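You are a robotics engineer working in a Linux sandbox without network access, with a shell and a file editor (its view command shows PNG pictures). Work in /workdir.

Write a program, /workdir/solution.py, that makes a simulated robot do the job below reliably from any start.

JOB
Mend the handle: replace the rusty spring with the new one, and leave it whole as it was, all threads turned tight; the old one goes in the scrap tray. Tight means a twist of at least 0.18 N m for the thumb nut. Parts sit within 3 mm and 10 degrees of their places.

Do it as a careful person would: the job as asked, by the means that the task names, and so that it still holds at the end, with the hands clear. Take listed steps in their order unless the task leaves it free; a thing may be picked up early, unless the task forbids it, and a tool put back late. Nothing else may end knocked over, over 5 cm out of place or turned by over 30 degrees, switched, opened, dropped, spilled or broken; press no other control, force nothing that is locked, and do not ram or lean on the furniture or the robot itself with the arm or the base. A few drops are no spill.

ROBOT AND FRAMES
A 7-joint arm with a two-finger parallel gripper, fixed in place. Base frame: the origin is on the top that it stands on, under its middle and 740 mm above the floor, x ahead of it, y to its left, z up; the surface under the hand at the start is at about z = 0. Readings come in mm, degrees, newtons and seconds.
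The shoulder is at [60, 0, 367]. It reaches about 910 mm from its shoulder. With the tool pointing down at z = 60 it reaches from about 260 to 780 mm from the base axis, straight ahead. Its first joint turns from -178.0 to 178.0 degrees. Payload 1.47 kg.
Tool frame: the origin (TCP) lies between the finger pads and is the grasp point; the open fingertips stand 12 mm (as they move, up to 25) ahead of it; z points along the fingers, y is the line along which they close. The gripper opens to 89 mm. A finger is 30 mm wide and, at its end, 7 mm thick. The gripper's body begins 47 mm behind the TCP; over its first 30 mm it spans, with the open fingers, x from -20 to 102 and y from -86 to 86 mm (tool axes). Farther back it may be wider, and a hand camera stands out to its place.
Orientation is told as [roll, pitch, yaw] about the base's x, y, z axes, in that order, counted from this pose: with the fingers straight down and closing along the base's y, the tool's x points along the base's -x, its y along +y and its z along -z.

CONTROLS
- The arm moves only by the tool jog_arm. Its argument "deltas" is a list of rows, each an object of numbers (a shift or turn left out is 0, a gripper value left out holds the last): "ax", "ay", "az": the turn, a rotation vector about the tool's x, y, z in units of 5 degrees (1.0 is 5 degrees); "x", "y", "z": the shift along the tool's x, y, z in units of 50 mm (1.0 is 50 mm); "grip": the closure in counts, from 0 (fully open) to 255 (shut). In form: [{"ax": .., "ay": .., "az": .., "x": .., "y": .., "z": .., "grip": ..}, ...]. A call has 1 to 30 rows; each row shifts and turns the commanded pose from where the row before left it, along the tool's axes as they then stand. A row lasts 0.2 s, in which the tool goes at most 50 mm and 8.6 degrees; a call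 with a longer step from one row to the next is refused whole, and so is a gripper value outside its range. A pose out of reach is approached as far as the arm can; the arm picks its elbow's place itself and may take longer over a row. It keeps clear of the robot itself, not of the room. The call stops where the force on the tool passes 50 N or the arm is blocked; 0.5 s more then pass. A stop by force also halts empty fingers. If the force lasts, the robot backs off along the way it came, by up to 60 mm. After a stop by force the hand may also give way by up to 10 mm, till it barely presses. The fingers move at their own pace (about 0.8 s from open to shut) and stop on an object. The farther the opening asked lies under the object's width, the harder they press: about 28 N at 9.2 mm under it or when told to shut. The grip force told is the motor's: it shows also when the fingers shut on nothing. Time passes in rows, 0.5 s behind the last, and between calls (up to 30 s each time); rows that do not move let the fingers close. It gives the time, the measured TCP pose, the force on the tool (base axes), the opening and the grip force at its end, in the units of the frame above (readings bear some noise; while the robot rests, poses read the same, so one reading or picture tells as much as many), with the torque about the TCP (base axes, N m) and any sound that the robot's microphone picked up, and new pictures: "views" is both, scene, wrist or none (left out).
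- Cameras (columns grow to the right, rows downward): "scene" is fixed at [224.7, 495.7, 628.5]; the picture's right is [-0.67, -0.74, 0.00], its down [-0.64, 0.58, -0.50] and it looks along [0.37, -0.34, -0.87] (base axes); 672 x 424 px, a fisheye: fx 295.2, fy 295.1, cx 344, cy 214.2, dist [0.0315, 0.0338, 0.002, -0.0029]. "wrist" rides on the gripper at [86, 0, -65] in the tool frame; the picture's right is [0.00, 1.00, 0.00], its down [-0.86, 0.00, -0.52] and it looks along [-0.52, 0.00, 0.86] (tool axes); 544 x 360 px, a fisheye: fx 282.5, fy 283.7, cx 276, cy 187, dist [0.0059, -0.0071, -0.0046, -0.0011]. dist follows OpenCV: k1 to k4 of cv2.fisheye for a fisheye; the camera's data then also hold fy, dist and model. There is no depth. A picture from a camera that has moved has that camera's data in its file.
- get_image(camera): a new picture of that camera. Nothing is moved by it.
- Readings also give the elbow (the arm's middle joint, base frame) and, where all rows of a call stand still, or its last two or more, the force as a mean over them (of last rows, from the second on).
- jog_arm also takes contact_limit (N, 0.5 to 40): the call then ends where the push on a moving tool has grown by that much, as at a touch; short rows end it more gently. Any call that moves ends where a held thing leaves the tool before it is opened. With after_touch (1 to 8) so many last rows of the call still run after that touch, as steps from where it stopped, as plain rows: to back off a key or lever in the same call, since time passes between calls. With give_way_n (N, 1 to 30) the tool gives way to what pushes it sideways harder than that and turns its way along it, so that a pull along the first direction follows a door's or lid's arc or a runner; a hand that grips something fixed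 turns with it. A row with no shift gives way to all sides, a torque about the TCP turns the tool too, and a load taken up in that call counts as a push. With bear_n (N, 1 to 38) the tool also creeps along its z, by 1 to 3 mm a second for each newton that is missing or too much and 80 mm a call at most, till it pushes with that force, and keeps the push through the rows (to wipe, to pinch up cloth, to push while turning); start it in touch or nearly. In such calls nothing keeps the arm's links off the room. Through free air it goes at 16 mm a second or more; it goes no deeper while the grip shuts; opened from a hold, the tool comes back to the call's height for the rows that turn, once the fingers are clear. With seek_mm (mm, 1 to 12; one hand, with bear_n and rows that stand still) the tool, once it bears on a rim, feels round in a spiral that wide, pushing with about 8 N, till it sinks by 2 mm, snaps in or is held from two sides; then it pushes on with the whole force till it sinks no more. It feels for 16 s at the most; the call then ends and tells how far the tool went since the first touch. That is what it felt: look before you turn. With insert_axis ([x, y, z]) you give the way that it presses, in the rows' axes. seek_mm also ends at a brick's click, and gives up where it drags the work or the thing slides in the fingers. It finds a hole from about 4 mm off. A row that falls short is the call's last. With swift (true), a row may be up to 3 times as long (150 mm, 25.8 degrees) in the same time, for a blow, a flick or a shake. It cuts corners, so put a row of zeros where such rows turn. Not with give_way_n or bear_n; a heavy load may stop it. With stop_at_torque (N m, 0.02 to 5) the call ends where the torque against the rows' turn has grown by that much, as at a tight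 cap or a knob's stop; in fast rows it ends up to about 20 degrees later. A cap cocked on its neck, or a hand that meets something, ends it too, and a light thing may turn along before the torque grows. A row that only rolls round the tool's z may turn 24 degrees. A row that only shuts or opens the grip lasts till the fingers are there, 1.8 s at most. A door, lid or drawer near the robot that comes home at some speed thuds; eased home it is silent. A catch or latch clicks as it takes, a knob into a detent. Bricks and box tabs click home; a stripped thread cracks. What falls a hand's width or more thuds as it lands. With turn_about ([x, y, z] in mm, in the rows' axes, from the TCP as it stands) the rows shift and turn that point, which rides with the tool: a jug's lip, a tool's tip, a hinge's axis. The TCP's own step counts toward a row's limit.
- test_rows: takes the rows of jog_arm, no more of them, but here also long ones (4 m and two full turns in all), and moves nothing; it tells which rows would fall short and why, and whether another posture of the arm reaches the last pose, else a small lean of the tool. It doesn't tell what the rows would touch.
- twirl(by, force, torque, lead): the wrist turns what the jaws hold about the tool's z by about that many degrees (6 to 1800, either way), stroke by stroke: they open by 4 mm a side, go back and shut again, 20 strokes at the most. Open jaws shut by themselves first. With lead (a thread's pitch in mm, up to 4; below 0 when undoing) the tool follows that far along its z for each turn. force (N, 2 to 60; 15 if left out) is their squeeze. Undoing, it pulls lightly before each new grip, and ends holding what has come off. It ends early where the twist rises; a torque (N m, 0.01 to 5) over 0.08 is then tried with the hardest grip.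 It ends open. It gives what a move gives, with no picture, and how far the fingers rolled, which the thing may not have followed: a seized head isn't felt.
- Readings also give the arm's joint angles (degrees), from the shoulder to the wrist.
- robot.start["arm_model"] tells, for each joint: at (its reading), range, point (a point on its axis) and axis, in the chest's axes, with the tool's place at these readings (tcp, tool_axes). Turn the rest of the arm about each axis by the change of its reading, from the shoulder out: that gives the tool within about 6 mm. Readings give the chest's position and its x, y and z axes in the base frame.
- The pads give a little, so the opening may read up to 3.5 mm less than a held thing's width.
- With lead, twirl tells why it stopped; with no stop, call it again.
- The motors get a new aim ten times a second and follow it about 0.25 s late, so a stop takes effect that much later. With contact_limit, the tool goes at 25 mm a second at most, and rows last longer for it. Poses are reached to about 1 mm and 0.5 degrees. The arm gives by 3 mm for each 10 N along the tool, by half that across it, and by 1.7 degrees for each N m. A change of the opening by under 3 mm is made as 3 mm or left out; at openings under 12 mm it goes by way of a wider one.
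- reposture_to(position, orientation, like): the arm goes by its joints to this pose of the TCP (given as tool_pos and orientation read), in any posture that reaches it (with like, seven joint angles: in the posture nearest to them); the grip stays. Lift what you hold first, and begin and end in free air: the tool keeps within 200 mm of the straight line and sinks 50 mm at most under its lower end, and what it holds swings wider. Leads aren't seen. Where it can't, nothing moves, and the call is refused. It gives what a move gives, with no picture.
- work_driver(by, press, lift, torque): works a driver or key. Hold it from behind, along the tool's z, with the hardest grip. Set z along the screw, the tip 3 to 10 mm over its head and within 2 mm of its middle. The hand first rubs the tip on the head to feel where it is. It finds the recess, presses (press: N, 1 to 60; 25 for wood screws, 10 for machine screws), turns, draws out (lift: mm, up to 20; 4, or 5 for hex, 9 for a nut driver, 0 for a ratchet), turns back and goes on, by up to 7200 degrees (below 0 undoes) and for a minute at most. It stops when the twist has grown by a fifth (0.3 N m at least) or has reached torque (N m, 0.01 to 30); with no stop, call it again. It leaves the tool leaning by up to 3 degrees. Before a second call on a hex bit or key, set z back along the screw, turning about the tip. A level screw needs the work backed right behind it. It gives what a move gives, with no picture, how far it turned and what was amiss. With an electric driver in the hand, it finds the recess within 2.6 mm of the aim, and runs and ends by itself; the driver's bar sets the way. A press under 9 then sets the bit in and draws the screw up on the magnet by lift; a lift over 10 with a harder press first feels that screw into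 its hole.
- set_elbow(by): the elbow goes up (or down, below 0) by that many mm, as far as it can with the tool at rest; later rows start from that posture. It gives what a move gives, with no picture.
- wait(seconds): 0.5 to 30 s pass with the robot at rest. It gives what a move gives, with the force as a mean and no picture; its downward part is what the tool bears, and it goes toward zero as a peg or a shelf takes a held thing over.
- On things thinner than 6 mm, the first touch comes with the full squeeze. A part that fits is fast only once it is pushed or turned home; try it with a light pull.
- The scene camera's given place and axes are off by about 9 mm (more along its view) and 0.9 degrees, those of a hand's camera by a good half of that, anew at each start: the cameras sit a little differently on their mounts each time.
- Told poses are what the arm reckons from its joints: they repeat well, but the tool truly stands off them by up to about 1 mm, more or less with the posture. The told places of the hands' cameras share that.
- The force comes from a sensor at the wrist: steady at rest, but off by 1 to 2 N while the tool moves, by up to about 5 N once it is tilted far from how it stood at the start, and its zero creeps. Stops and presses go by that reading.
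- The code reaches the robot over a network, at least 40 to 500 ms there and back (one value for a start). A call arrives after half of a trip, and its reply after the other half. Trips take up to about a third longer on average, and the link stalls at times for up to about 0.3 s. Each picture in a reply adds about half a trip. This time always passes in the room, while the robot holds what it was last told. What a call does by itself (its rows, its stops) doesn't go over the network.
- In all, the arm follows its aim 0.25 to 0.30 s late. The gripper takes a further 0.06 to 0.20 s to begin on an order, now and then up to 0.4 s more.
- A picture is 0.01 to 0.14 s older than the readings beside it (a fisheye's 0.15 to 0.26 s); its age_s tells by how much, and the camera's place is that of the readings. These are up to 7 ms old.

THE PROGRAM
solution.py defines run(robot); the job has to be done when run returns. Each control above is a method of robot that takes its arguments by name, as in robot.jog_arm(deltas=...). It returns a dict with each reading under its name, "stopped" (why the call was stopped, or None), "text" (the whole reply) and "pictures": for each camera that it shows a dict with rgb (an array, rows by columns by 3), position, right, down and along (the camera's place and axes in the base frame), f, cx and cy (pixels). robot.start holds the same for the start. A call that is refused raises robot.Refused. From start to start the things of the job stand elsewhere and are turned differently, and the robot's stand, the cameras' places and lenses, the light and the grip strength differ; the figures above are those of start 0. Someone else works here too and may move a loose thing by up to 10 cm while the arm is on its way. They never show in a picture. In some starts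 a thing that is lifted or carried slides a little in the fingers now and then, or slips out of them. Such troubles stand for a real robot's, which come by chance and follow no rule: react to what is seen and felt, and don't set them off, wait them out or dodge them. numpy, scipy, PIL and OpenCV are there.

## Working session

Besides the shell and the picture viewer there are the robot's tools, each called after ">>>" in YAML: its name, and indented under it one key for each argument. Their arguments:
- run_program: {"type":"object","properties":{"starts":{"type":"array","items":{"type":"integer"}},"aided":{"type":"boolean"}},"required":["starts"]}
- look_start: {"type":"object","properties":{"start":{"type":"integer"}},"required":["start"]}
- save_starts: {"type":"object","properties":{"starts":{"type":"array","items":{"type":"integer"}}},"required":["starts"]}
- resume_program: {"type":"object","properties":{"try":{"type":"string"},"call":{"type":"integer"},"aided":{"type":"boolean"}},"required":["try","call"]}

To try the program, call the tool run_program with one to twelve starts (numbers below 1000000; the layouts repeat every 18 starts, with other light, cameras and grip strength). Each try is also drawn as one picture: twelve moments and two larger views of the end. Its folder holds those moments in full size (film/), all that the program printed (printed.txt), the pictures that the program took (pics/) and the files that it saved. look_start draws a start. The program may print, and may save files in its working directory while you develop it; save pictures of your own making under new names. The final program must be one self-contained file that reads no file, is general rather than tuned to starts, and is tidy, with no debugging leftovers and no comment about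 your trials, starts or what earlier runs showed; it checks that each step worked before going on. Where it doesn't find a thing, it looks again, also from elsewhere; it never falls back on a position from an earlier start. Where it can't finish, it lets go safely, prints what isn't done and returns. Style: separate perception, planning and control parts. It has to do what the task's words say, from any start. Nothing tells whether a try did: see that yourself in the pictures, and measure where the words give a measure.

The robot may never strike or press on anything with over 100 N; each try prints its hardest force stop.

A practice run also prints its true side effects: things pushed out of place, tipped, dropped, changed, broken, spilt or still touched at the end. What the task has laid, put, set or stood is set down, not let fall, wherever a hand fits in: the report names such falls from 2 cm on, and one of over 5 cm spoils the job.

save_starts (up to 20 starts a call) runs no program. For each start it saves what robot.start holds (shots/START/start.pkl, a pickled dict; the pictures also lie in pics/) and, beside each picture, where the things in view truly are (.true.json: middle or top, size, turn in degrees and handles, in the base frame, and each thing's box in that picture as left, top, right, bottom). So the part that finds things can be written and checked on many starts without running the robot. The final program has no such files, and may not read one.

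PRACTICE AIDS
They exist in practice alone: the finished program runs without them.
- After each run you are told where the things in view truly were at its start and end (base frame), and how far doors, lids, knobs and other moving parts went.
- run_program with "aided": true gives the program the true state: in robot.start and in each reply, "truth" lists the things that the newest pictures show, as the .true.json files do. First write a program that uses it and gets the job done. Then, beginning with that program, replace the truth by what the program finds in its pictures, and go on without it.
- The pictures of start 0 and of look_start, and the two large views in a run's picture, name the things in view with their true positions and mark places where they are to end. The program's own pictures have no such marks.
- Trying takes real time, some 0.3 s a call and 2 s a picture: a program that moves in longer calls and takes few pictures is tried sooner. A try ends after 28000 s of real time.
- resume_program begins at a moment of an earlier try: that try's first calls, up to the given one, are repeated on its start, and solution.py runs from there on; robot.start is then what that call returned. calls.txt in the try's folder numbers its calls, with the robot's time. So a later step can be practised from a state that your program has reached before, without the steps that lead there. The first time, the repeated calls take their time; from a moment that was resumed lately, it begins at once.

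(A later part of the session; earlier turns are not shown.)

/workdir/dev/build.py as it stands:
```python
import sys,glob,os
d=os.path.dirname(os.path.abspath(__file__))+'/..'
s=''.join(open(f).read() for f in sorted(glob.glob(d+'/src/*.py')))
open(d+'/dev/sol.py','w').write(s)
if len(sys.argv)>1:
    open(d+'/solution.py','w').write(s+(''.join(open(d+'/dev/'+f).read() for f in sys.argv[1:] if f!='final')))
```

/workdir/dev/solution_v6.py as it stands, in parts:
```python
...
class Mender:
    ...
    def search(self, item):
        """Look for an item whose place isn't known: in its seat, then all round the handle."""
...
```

>>> run_program:
  starts: [112,113,114,115,116,117,118,119,120,121,122,123]

```text
start 112: the program ran to its end; ended at 1304 s after 334 calls; force stops 0; side effects: none; picture: runs/033_start112/film.png
truly, at the start (base frame, mm): spring seat middle [441.0, 40.0, 65.0], turned -135.0 degrees; new spring middle [336.0, -114.0, 8.0], turned -100.0 degrees; latch tongue middle [448.0, 33.0, 87.0], turned -135.0 degrees; bridge plate middle [441.0, 40.0, 92.0], turned -135.0 degrees; thumb nut middle [466.0, 66.0, 102.0], turned -135.0 degrees; thumb nut middle [415.0, 15.0, 102.0], turned -135.0 degrees; rusty spring middle [441.0, 40.0, 77.0], turned -135.0 degrees; handle scrap top [561.0, 210.0, 4.0], turned -132.0 degrees; scrap tray middle [561.0, 210.0, 12.0], turned -132.0 degrees
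truly, at the end (base frame, mm): latch tongue middle [448.0, 33.0, 87.0], turned -136.0 degrees; bridge plate middle [441.0, 41.0, 92.0], turned -135.0 degrees; thumb nut middle [466.0, 66.0, 101.0], turned -107.0 degrees; thumb nut middle [415.0, 15.0, 102.0], turned -129.0 degrees; rusty spring middle [561.0, 210.0, 12.0], turned -135.0 degrees; handle scrap top [561.0, 210.0, 4.0], turned -132.0 degrees; scrap tray middle [561.0, 210.0, 12.0], turned -132.0 degrees; handle leaflet middle [568.0, -211.0, 133.0], turned -137.0 degrees
thumb nut: the part slipped out of the fingers
The handle is mended.

start 113: the program ran to its end; ended at 1157 s after 294 calls; force stops 0; side effects: none; picture: runs/033_start113/film.png
truly, at the start (base frame, mm): new spring middle [295.0, 84.0, 8.0], turned -152.0 degrees; latch tongue middle [306.0, -38.0, 87.0], turned -135.0 degrees; bridge plate middle [299.0, -30.0, 92.0], turned -135.0 degrees; thumb nut middle [325.0, -5.0, 102.0], turned -135.0 degrees; thumb nut middle [274.0, -56.0, 102.0], turned -135.0 degrees; handle scrap top [419.0, 139.0, 4.0], turned -132.0 degrees; handle leaflet middle [476.0, -160.0, 133.0], turned -134.0 degrees; scrap tray middle [419.0, 139.0, 12.0], turned -132.0 degrees
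truly, at the end (base frame, mm): latch tongue middle [306.0, -37.0, 87.0], turned -136.0 degrees; bridge plate middle [299.0, -30.0, 92.0], turned -135.0 degrees; thumb nut middle [325.0, -5.0, 101.0], turned -164.0 degrees; thumb nut middle [274.0, -56.0, 102.0], turned -127.0 degrees; rusty spring middle [419.0, 139.0, 12.0], turned -135.0 degrees; handle scrap top [419.0, 139.0, 4.0], turned -132.0 degrees; handle leaflet middle [476.0, -160.0, 133.0], turned -134.0 degrees; scrap tray middle [419.0, 139.0, 12.0], turned -132.0 degrees
The handle is mended.

start 114: the program ran to its end; ended at 1215 s after 316 calls; force stops 0; side effects: none; picture: runs/033_start114/film.png
truly, at the start (base frame, mm): spring seat middle [510.0, 183.0, 65.0], turned 0.0 degrees; new spring middle [484.0, 215.0, 16.0], turned -13.0 degrees; latch tongue middle [510.0, 193.0, 87.0], turned 0.0 degrees; bridge plate middle [510.0, 183.0, 92.0], turned 0.0 degrees; thumb nut middle [474.0, 183.0, 102.0], turned 0.0 degrees; thumb nut middle [546.0, 183.0, 102.0], turned 0.0 degrees; handle scrap top [305.0, 148.0, 4.0], turned 3.0 degrees; handle leaflet middle [516.0, 433.0, 133.0], turned -1.0 degrees; scrap tray middle [305.0, 148.0, 12.0], turned 3.0 degrees
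truly, at the end (base frame, mm): spring seat middle [510.0, 184.0, 65.0], turned 0.0 degrees; latch tongue middle [511.0, 193.0, 87.0], turned 0.0 degrees; bridge plate middle [511.0, 183.0, 92.0], turned 0.0 degrees; thumb nut middle [474.0, 183.0, 101.0], turned 158.0 degrees; thumb nut middle [546.0, 183.0, 102.0], turned 130.0 degrees; rusty spring middle [305.0, 148.0, 12.0], turned 0.0 degrees; handle scrap top [305.0, 148.0, 4.0], turned 3.0 degrees; handle leaflet middle [516.0, 433.0, 133.0], turned -1.0 degrees; scrap tray middle [305.0, 148.0, 12.0], turned 3.0 degrees
The handle is mended.

start 115: the program ran to its end; ended at 1233 s after 356 calls; force stops 0; side effects: none; picture: runs/033_start115/film.png
truly, at the start (base frame, mm): new spring middle [317.0, -187.0, 8.0], turned -151.0 degrees; latch tongue middle [377.0, -38.0, 87.0], turned -135.0 degrees; bridge plate middle [370.0, -30.0, 92.0], turned -135.0 degrees; thumb nut middle [395.0, -5.0, 102.0], turned -135.0 degrees; thumb nut middle [344.0, -56.0, 102.0], turned -135.0 degrees; handle scrap top [490.0, 139.0, 4.0], turned -132.0 degrees; handle leaflet middle [577.0, -100.0, 133.0], turned -136.0 degrees; scrap tray middle [490.0, 139.0, 12.0], turned -132.0 degrees
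truly, at the end (base frame, mm): latch tongue middle [377.0, -37.0, 87.0], turned -136.0 degrees; bridge plate middle [370.0, -30.0, 92.0], turned -135.0 degrees; thumb nut middle [395.0, -5.0, 101.0], turned 28.0 degrees; thumb nut middle [344.0, -56.0, 102.0], turned -123.0 degrees; rusty spring middle [491.0, 139.0, 12.0], turned -128.0 degrees; handle scrap top [490.0, 139.0, 4.0], turned -132.0 degrees; handle leaflet middle [577.0, -100.0, 133.0], turned -136.0 degrees; scrap tray middle [490.0, 139.0, 12.0], turned -132.0 degrees
latch tongue: the latch tongue has slid in the fingers
latch tongue: the latch tongue did not go into its place
The handle is mended.

start 116: the program ran to its end; ended at 1206 s after 284 calls; force stops 0; side effects: none; picture: runs/033_start116/film.png
truly, at the start (base frame, mm): spring seat middle [283.0, 290.0, 65.0], turned -90.0 degrees; new spring middle [354.0, 213.0, 8.0], turned 23.0 degrees; latch tongue middle [293.0, 290.0, 87.0], turned -90.0 degrees; bridge plate middle [283.0, 290.0, 92.0], turned -90.0 degrees; thumb nut middle [283.0, 326.0, 102.0], turned -90.0 degrees; thumb nut middle [283.0, 254.0, 102.0], turned -90.0 degrees; rusty spring middle [283.0, 290.0, 77.0], turned -90.0 degrees; handle scrap top [248.0, 495.0, 4.0], turned -87.0 degrees; scrap tray middle [248.0, 495.0, 12.0], turned -87.0 degrees
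truly, at the end (base frame, mm): latch tongue middle [293.0, 290.0, 87.0], turned -92.0 degrees; bridge plate middle [283.0, 291.0, 92.0], turned -90.0 degrees; thumb nut middle [283.0, 326.0, 101.0], turned -73.0 degrees; thumb nut middle [283.0, 254.0, 102.0], turned -75.0 degrees; rusty spring middle [247.0, 496.0, 12.0], turned -90.0 degrees; handle scrap top [248.0, 495.0, 4.0], turned -87.0 degrees; scrap tray middle [248.0, 495.0, 12.0], turned -87.0 degrees; handle leaflet middle [566.0, 305.0, 133.0], turned -92.0 degrees
The handle is mended.

start 117: the program ran to its end; ended at 1170 s after 290 calls; force stops 0; side effects: none; picture: runs/033_start117/film.png
truly, at the start (base frame, mm): spring seat middle [190.0, -283.0, 65.0], turned 180.0 degrees; new spring middle [28.0, -338.0, 8.0], turned -88.0 degrees; latch tongue middle [190.0, -293.0, 87.0], turned 180.0 degrees; bridge plate middle [190.0, -283.0, 92.0], turned -180.0 degrees; thumb nut middle [226.0, -283.0, 102.0], turned -180.0 degrees; thumb nut middle [154.0, -283.0, 102.0], turned -180.0 degrees; rusty spring middle [190.0, -283.0, 77.0], turned 180.0 degrees; handle scrap top [395.0, -248.0, 4.0], turned -177.0 degrees; scrap tray middle [395.0, -248.0, 12.0], turned -177.0 degrees
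truly, at the end (base frame, mm): spring seat middle [190.0, -283.0, 65.0], turned 179.0 degrees; latch tongue middle [190.0, -293.0, 87.0], turned 179.0 degrees; bridge plate middle [190.0, -283.0, 92.0], turned 180.0 degrees; thumb nut middle [226.0, -283.0, 101.0], turned 37.0 degrees; thumb nut middle [154.0, -283.0, 102.0], turned -35.0 degrees; rusty spring middle [396.0, -248.0, 12.0], turned 180.0 degrees; handle scrap top [395.0, -248.0, 4.0], turned -177.0 degrees; handle leaflet middle [189.0, -501.0, 133.0], turned -180.0 degrees; scrap tray middle [395.0, -248.0, 12.0], turned -177.0 degrees
The handle is mended.

start 118: the program ran to its end; ended at 1157 s after 288 calls; force stops 0; side effects: none; picture: runs/033_start118/film.png
truly, at the start (base frame, mm): spring seat middle [490.0, -231.0, 65.0], turned -45.0 degrees; new spring middle [641.0, -326.0, 8.0], turned 127.0 degrees; latch tongue middle [497.0, -224.0, 87.0], turned -45.0 degrees; bridge plate middle [490.0, -231.0, 92.0], turned -45.0 degrees; thumb nut middle [465.0, -206.0, 102.0], turned -45.0 degrees; thumb nut middle [515.0, -257.0, 102.0], turned -45.0 degrees; rusty spring middle [490.0, -231.0, 77.0], turned -45.0 degrees; handle scrap top [320.0, -111.0, 4.0], turned -42.0 degrees; scrap tray middle [320.0, -111.0, 12.0], turned -42.0 degrees; handle leaflet middle [697.0, -166.0, 133.0], turned -46.0 degrees
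truly, at the end (base frame, mm): spring seat middle [490.0, -231.0, 65.0], turned -45.0 degrees; latch tongue middle [497.0, -225.0, 87.0], turned -45.0 degrees; bridge plate middle [491.0, -232.0, 92.0], turned -45.0 degrees; thumb nut middle [465.0, -206.0, 101.0], turned 111.0 degrees; thumb nut middle [515.0, -257.0, 101.0], turned 115.0 degrees; rusty spring middle [319.0, -110.0, 12.0], turned -35.0 degrees; handle scrap top [320.0, -111.0, 4.0], turned -42.0 degrees; handle leaflet middle [697.0, -166.0, 133.0], turned -46.0 degrees; scrap tray middle [320.0, -111.0, 12.0], turned -42.0 degrees
The handle is mended.

start 119: the program ran to its end; ended at 1164 s after 291 calls; force stops 0; side effects: none; picture: runs/033_start119/film.png
truly, at the start (base frame, mm): spring seat middle [340.0, -183.0, 65.0], turned 180.0 degrees; latch tongue middle [340.0, -193.0, 87.0], turned 180.0 degrees; bridge plate middle [340.0, -183.0, 92.0], turned -180.0 degrees; thumb nut middle [376.0, -183.0, 102.0], turned -180.0 degrees; thumb nut middle [304.0, -183.0, 102.0], turned -180.0 degrees; handle scrap top [545.0, -148.0, 4.0], turned -177.0 degrees; scrap tray middle [545.0, -148.0, 12.0], turned -177.0 degrees
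truly, at the end (base frame, mm): spring seat middle [340.0, -183.0, 65.0], turned -180.0 degrees; latch tongue middle [340.0, -193.0, 87.0], turned 179.0 degrees; bridge plate middle [340.0, -183.0, 92.0], turned 179.0 degrees; thumb nut middle [376.0, -183.0, 101.0], turned 162.0 degrees; thumb nut middle [304.0, -183.0, 102.0], turned -170.0 degrees; rusty spring middle [547.0, -147.0, 12.0], turned 179.0 degrees; handle scrap top [545.0, -148.0, 4.0], turned -177.0 degrees; handle leaflet middle [216.0, -426.0, 133.0], turned 172.0 degrees; scrap tray middle [545.0, -148.0, 12.0], turned -177.0 degrees
The handle is mended.

start 120: the program ran to its end; ended at 1315 s after 326 calls; force stops 0; side effects: none; picture: runs/033_start120/film.png
truly, at the start (base frame, mm): spring seat middle [240.0, -283.0, 65.0], turned 180.0 degrees; new spring middle [319.0, -219.0, 8.0], turned -108.0 degrees; latch tongue middle [240.0, -293.0, 87.0], turned 180.0 degrees; bridge plate middle [240.0, -283.0, 92.0], turned -180.0 degrees; thumb nut middle [276.0, -283.0, 102.0], turned -180.0 degrees; thumb nut middle [204.0, -283.0, 102.0], turned -180.0 degrees; handle scrap top [445.0, -248.0, 4.0], turned -177.0 degrees; handle leaflet middle [327.0, -548.0, 133.0], turned -174.0 degrees; red lock lever middle [-192.0, -351.0, 23.0], turned -180.0 degrees; blue lock lever middle [-192.0, -290.0, 23.0], turned 180.0 degrees
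truly, at the end (base frame, mm): latch tongue middle [240.0, -293.0, 87.0], turned 179.0 degrees; bridge plate middle [240.0, -283.0, 92.0], turned -180.0 degrees; thumb nut middle [276.0, -283.0, 101.0], turned -160.0 degrees; thumb nut middle [204.0, -283.0, 102.0], turned 49.0 degrees; rusty spring middle [445.0, -248.0, 12.0], turned -180.0 degrees; handle scrap top [445.0, -248.0, 4.0], turned -177.0 degrees; scrap tray middle [445.0, -248.0, 12.0], turned -177.0 degrees; handle leaflet middle [327.0, -548.0, 133.0], turned -174.0 degrees
The handle is mended.

start 121: the program ran to its end; ended at 1291 s after 329 calls; force stops 3, the hardest at 78 N; side effects: none; picture: runs/033_start121/film.png
truly, at the start (base frame, mm): new spring middle [119.0, 275.0, 8.0], turned 72.0 degrees; latch tongue middle [193.0, 340.0, 87.0], turned -90.0 degrees; bridge plate middle [183.0, 340.0, 92.0], turned -90.0 degrees; thumb nut middle [183.0, 376.0, 102.0], turned -90.0 degrees; thumb nut middle [183.0, 304.0, 102.0], turned -90.0 degrees; handle scrap top [148.0, 545.0, 4.0], turned -87.0 degrees; handle leaflet middle [422.0, 353.0, 133.0], turned -107.0 degrees; scrap tray middle [148.0, 545.0, 12.0], turned -87.0 degrees
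truly, at the end (base frame, mm): latch tongue middle [193.0, 340.0, 87.0], turned -91.0 degrees; bridge plate middle [183.0, 341.0, 92.0], turned -91.0 degrees; thumb nut middle [183.0, 376.0, 101.0], turned 62.0 degrees; thumb nut middle [183.0, 304.0, 102.0], turned -103.0 degrees; rusty spring middle [147.0, 546.0, 12.0], turned -90.0 degrees; handle scrap top [148.0, 545.0, 4.0], turned -87.0 degrees; handle leaflet middle [422.0, 353.0, 133.0], turned -107.0 degrees; scrap tray middle [148.0, 545.0, 12.0], turned -87.0 degrees
The handle is mended.

start 122: the program ran to its end; ended at 1256 s after 365 calls; force stops 0; side effects: none; picture: runs/033_start122/film.png
truly, at the start (base frame, mm): spring seat middle [240.0, -283.0, 65.0], turned 180.0 degrees; new spring middle [353.0, -251.0, 8.0], turned 3.0 degrees; latch tongue middle [240.0, -293.0, 87.0], turned 180.0 degrees; bridge plate middle [240.0, -283.0, 92.0], turned -180.0 degrees; thumb nut middle [276.0, -283.0, 102.0], turned -180.0 degrees; thumb nut middle [204.0, -283.0, 102.0], turned -180.0 degrees; handle scrap top [445.0, -248.0, 4.0], turned -177.0 degrees; scrap tray middle [445.0, -248.0, 12.0], turned -177.0 degrees
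truly, at the end (base frame, mm): spring seat middle [240.0, -283.0, 65.0], turned -180.0 degrees; latch tongue middle [240.0, -293.0, 87.0], turned 179.0 degrees; bridge plate middle [240.0, -283.0, 92.0], turned 180.0 degrees; thumb nut middle [276.0, -283.0, 101.0], turned 179.0 degrees; thumb nut middle [204.0, -283.0, 102.0], turned -176.0 degrees; rusty spring middle [445.0, -248.0, 12.0], turned -180.0 degrees; handle scrap top [445.0, -248.0, 4.0], turned -177.0 degrees; handle leaflet middle [230.0, -522.0, 133.0], turned 175.0 degrees; scrap tray middle [445.0, -248.0, 12.0], turned -177.0 degrees
new spring: the part slipped out of the fingers
The handle is mended.

start 123: the program ran to its end; ended at 1199 s after 300 calls; force stops 0; side effects: none; picture: runs/033_start123/film.png
truly, at the start (base frame, mm): spring seat middle [370.0, 40.0, 65.0], turned -135.0 degrees; new spring middle [461.0, 60.0, 12.0], turned -46.0 degrees; latch tongue middle [377.0, 33.0, 87.0], turned -135.0 degrees; bridge plate middle [370.0, 40.0, 92.0], turned -135.0 degrees; thumb nut middle [395.0, 66.0, 102.0], turned -135.0 degrees; thumb nut middle [344.0, 15.0, 102.0], turned -135.0 degrees; rusty spring middle [370.0, 40.0, 77.0], turned -135.0 degrees; handle scrap top [490.0, 210.0, 4.0], turned -132.0 degrees; scrap tray middle [490.0, 210.0, 12.0], turned -132.0 degrees; handle leaflet middle [542.0, -185.0, 133.0], turned -139.0 degrees
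truly, at the end (base frame, mm): spring seat middle [370.0, 40.0, 65.0], turned -135.0 degrees; new spring middle [370.0, 40.0, 77.0], turned 44.0 degrees; latch tongue middle [377.0, 33.0, 87.0], turned -136.0 degrees; bridge plate middle [370.0, 41.0, 92.0], turned -135.0 degrees; thumb nut middle [395.0, 66.0, 101.0], turned -107.0 degrees; thumb nut middle [344.0, 15.0, 102.0], turned -134.0 degrees; rusty spring middle [491.0, 211.0, 12.0], turned -134.0 degrees; handle scrap top [490.0, 210.0, 4.0], turned -132.0 degrees; scrap tray middle [490.0, 210.0, 12.0], turned -132.0 degrees; handle leaflet middle [542.0, -185.0, 133.0], turned -139.0 degrees
The handle is mended.
```

```bash
cd /workdir && ls runs/033_start121 && cat runs/033_start121/printed.txt && head -5 runs/033_start121/calls.txt | cut -c1-250 && grep -n -i "force\|50 N\|blocked" runs/033_start121/calls.txt | cut -c1-250 | head -20
```

```text
calls.txt
film
film.png
pics
printed.txt
solution.py
The handle is mended.
1 1.1 s jog_arm
2 5.6 s jog_arm
3 6.5 s jog_arm
4 7.6 s jog_arm
5 9.3 s jog_arm
```

View /workdir/runs/033_start121/film.png

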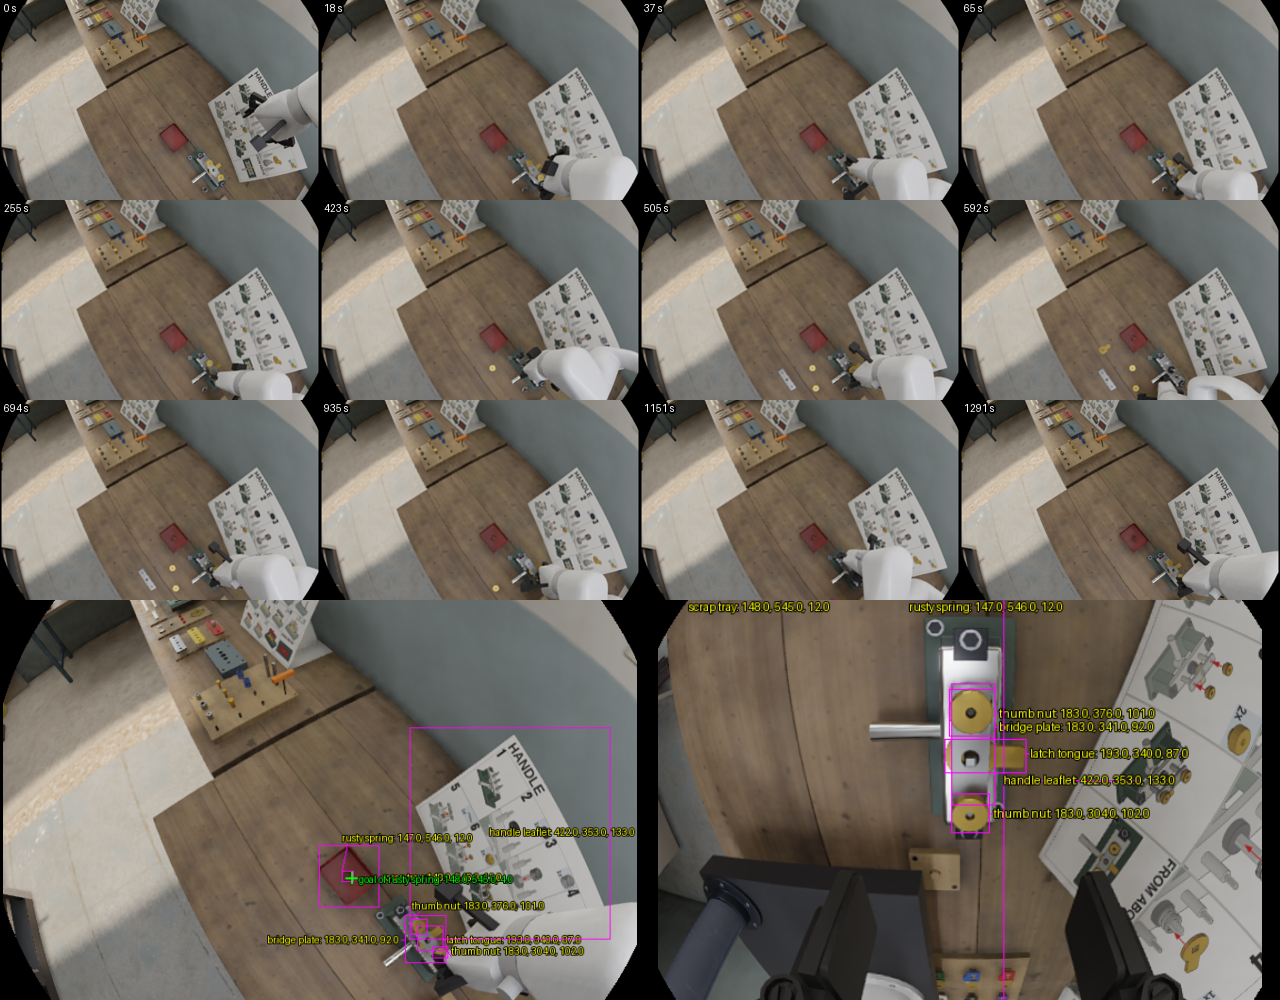

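```bash
cd /workdir && cat dev/rec.py && python3 dev/build.py rec.py && awk '{t=$2; if (NR>1 && t-p>9) printf "%s:%s(%.0f) ", $1,$4,t-p; p=t}' runs/033_start121/calls.txt
```

```text
# ---- development recorder (not part of the final program)
import pickle as _pk, traceback as _tb, time as _tm, sys as _sys
import warnings as _wn; _wn.filterwarnings("ignore",message="Gimbal")
_LOG=[]; _F=None
def _w(*a):
    global _F
    if _F is None: _F=open('trace.txt','w')
    print(*a,file=_F,flush=True)
class _Rec:
    def __init__(s,r): s.r=r; s.start=r.start; s.Refused=r.Refused; s.n=0; s.keep('start',{},r.start)
    def keep(s,name,k,r):
        c={x:y for x,y in r.items() if x!='pictures'}; c['pictures']={}
        for cam,p in (r.get('pictures') or {}).items():
            if cam=='wrist': c['pictures'][cam]={**p,'rgb':cv2.imencode('.png',p['rgb'])[1]}
        _LOG.append((name,k,c))
        f=_sys._getframe(2); st=[]
        while f: 
            if f.f_code.co_name not in('_call','f','<module>','run','_run0','attempt','looks_from','picture') and f.f_globals is globals(): st.append(f.f_code.co_name)
            f=f.f_back
        ex=[l for l in r.get('text','').split('\n') if l.startswith(('stopped','fingers rolled','sound','out of')) or 'heard' in l or 'reach' in l]
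        kk={a:b for a,b in k.items() if a!='deltas'}
        _w(len(_LOG)-1,'/'.join(st[::-1]),'t%.0f'%r['time_s'],r['tool_pos'],r['orientation'],'F',r['contact_force'],'g',r['finger_gap'],'j',[round(x) for x in r['joint angles']],kk or '',' | '.join(ex)[:200])
    def __getattr__(s,name):
        def f(**k):
            try: r=getattr(s.r,name)(**k)
            except s.Refused as e: _w('REFUSED',name,e); raise
            if name=='test_rows':
                if r.get('would fall short'): _w('   # TEST',r['text'][:200])
            else: s.keep(name,k,r)
            return r
        return f
def _spy(name,fmt):
    g=globals()[name]
    def f(*a,**k):
        t=_tm.time(); r=g(*a,**k); m=fmt(a,r)
        if m: _w('   #',name,m,'%.1fs'%(_tm.time()-t))
        return r
    globals()[name]=f
def _p(F): return None if F is None else (np.round(F.pos,1).tolist(),np.round(F.angles,1).tolist())
_spy('fit_pose',lambda a,r: None if len(a)>5 and a[5]==6 or a[0] is NUT and tuple(a[3][:3])==(1.5,1.5,0) else f'{a[0].name} n{len(a[1])} {_p(r.pose)} d{np.round(r.pose.pos-a[2].pos,1).tolist()} s{r.score:.2f}')
_spy('calibrate_mount',lambda a,r: f'{np.round(r[0],2).tolist()} {len(r[1])}')
_spy('adjust_mount',lambda a,r: f'{np.round(r[0],2).tolist()} {len(r[1])}/{len(a[1])}' if len(a[0])>7 else None)
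_spy('measure_handle',lambda a,r: str(_p(r)))
_spy('spot_handle',lambda a,r: str(_p(r)))
_spy('plan_grasp',lambda a,r: str(r and (_p(r.hand),r.gap)))
_spy('plan_set_down',lambda a,r: str(r and _p(r.hand)))
_spy('plan_drag',lambda a,r: str(r and (_p(r.hand),r.shift.round())))
_gu=Mender.give_up
def _gu2(s,t):
    if not isinstance(t,Trouble): _w(_tb.format_exc()); _tb.print_exc(file=_sys.stdout)
    _gu(s,t)
Mender.give_up=_gu2
_run0=run
def run(robot):
    try: _run0(_Rec(robot))
    except Exception: _w(_tb.format_exc()); print(_tb.format_exc()[-250:])
    finally: _pk.dump(_LOG,open('log.pkl','wb'))
26:jog_arm(12) 31:twirl(66) 33:twirl(75) 35:twirl(45) 54:twirl(65) 56:twirl(74) 58:twirl(32) 270:twirl(74) 272:twirl(19) 274:twirl(16) 276:twirl(17) 278:twirl(62) 280:twirl(30) 315:twirl(68) 317:twirl(67) 319:twirl(56) 
```

>>> run_program:
  starts: [121]
  aided: true

```text
start 121: the program ran to its end; ended at 1218 s after 313 calls; force stops 0; side effects: none; picture: runs/034_start121/film.png
truly, at the start (base frame, mm): new spring middle [119.0, 275.0, 8.0], turned 72.0 degrees; latch tongue middle [193.0, 340.0, 87.0], turned -90.0 degrees; bridge plate middle [183.0, 340.0, 92.0], turned -90.0 degrees; thumb nut middle [183.0, 376.0, 102.0], turned -90.0 degrees; thumb nut middle [183.0, 304.0, 102.0], turned -90.0 degrees; handle scrap top [148.0, 545.0, 4.0], turned -87.0 degrees; handle leaflet middle [422.0, 353.0, 133.0], turned -107.0 degrees; scrap tray middle [148.0, 545.0, 12.0], turned -87.0 degrees
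truly, at the end (base frame, mm): latch tongue middle [193.0, 340.0, 87.0], turned -91.0 degrees; bridge plate middle [183.0, 341.0, 92.0], turned -90.0 degrees; thumb nut middle [183.0, 376.0, 101.0], turned -114.0 degrees; thumb nut middle [183.0, 304.0, 102.0], turned -110.0 degrees; rusty spring middle [147.0, 546.0, 12.0], turned -90.0 degrees; handle scrap top [148.0, 545.0, 4.0], turned -87.0 degrees; handle leaflet middle [422.0, 353.0, 133.0], turned -107.0 degrees; scrap tray middle [148.0, 545.0, 12.0], turned -87.0 degrees
The handle is mended.
```

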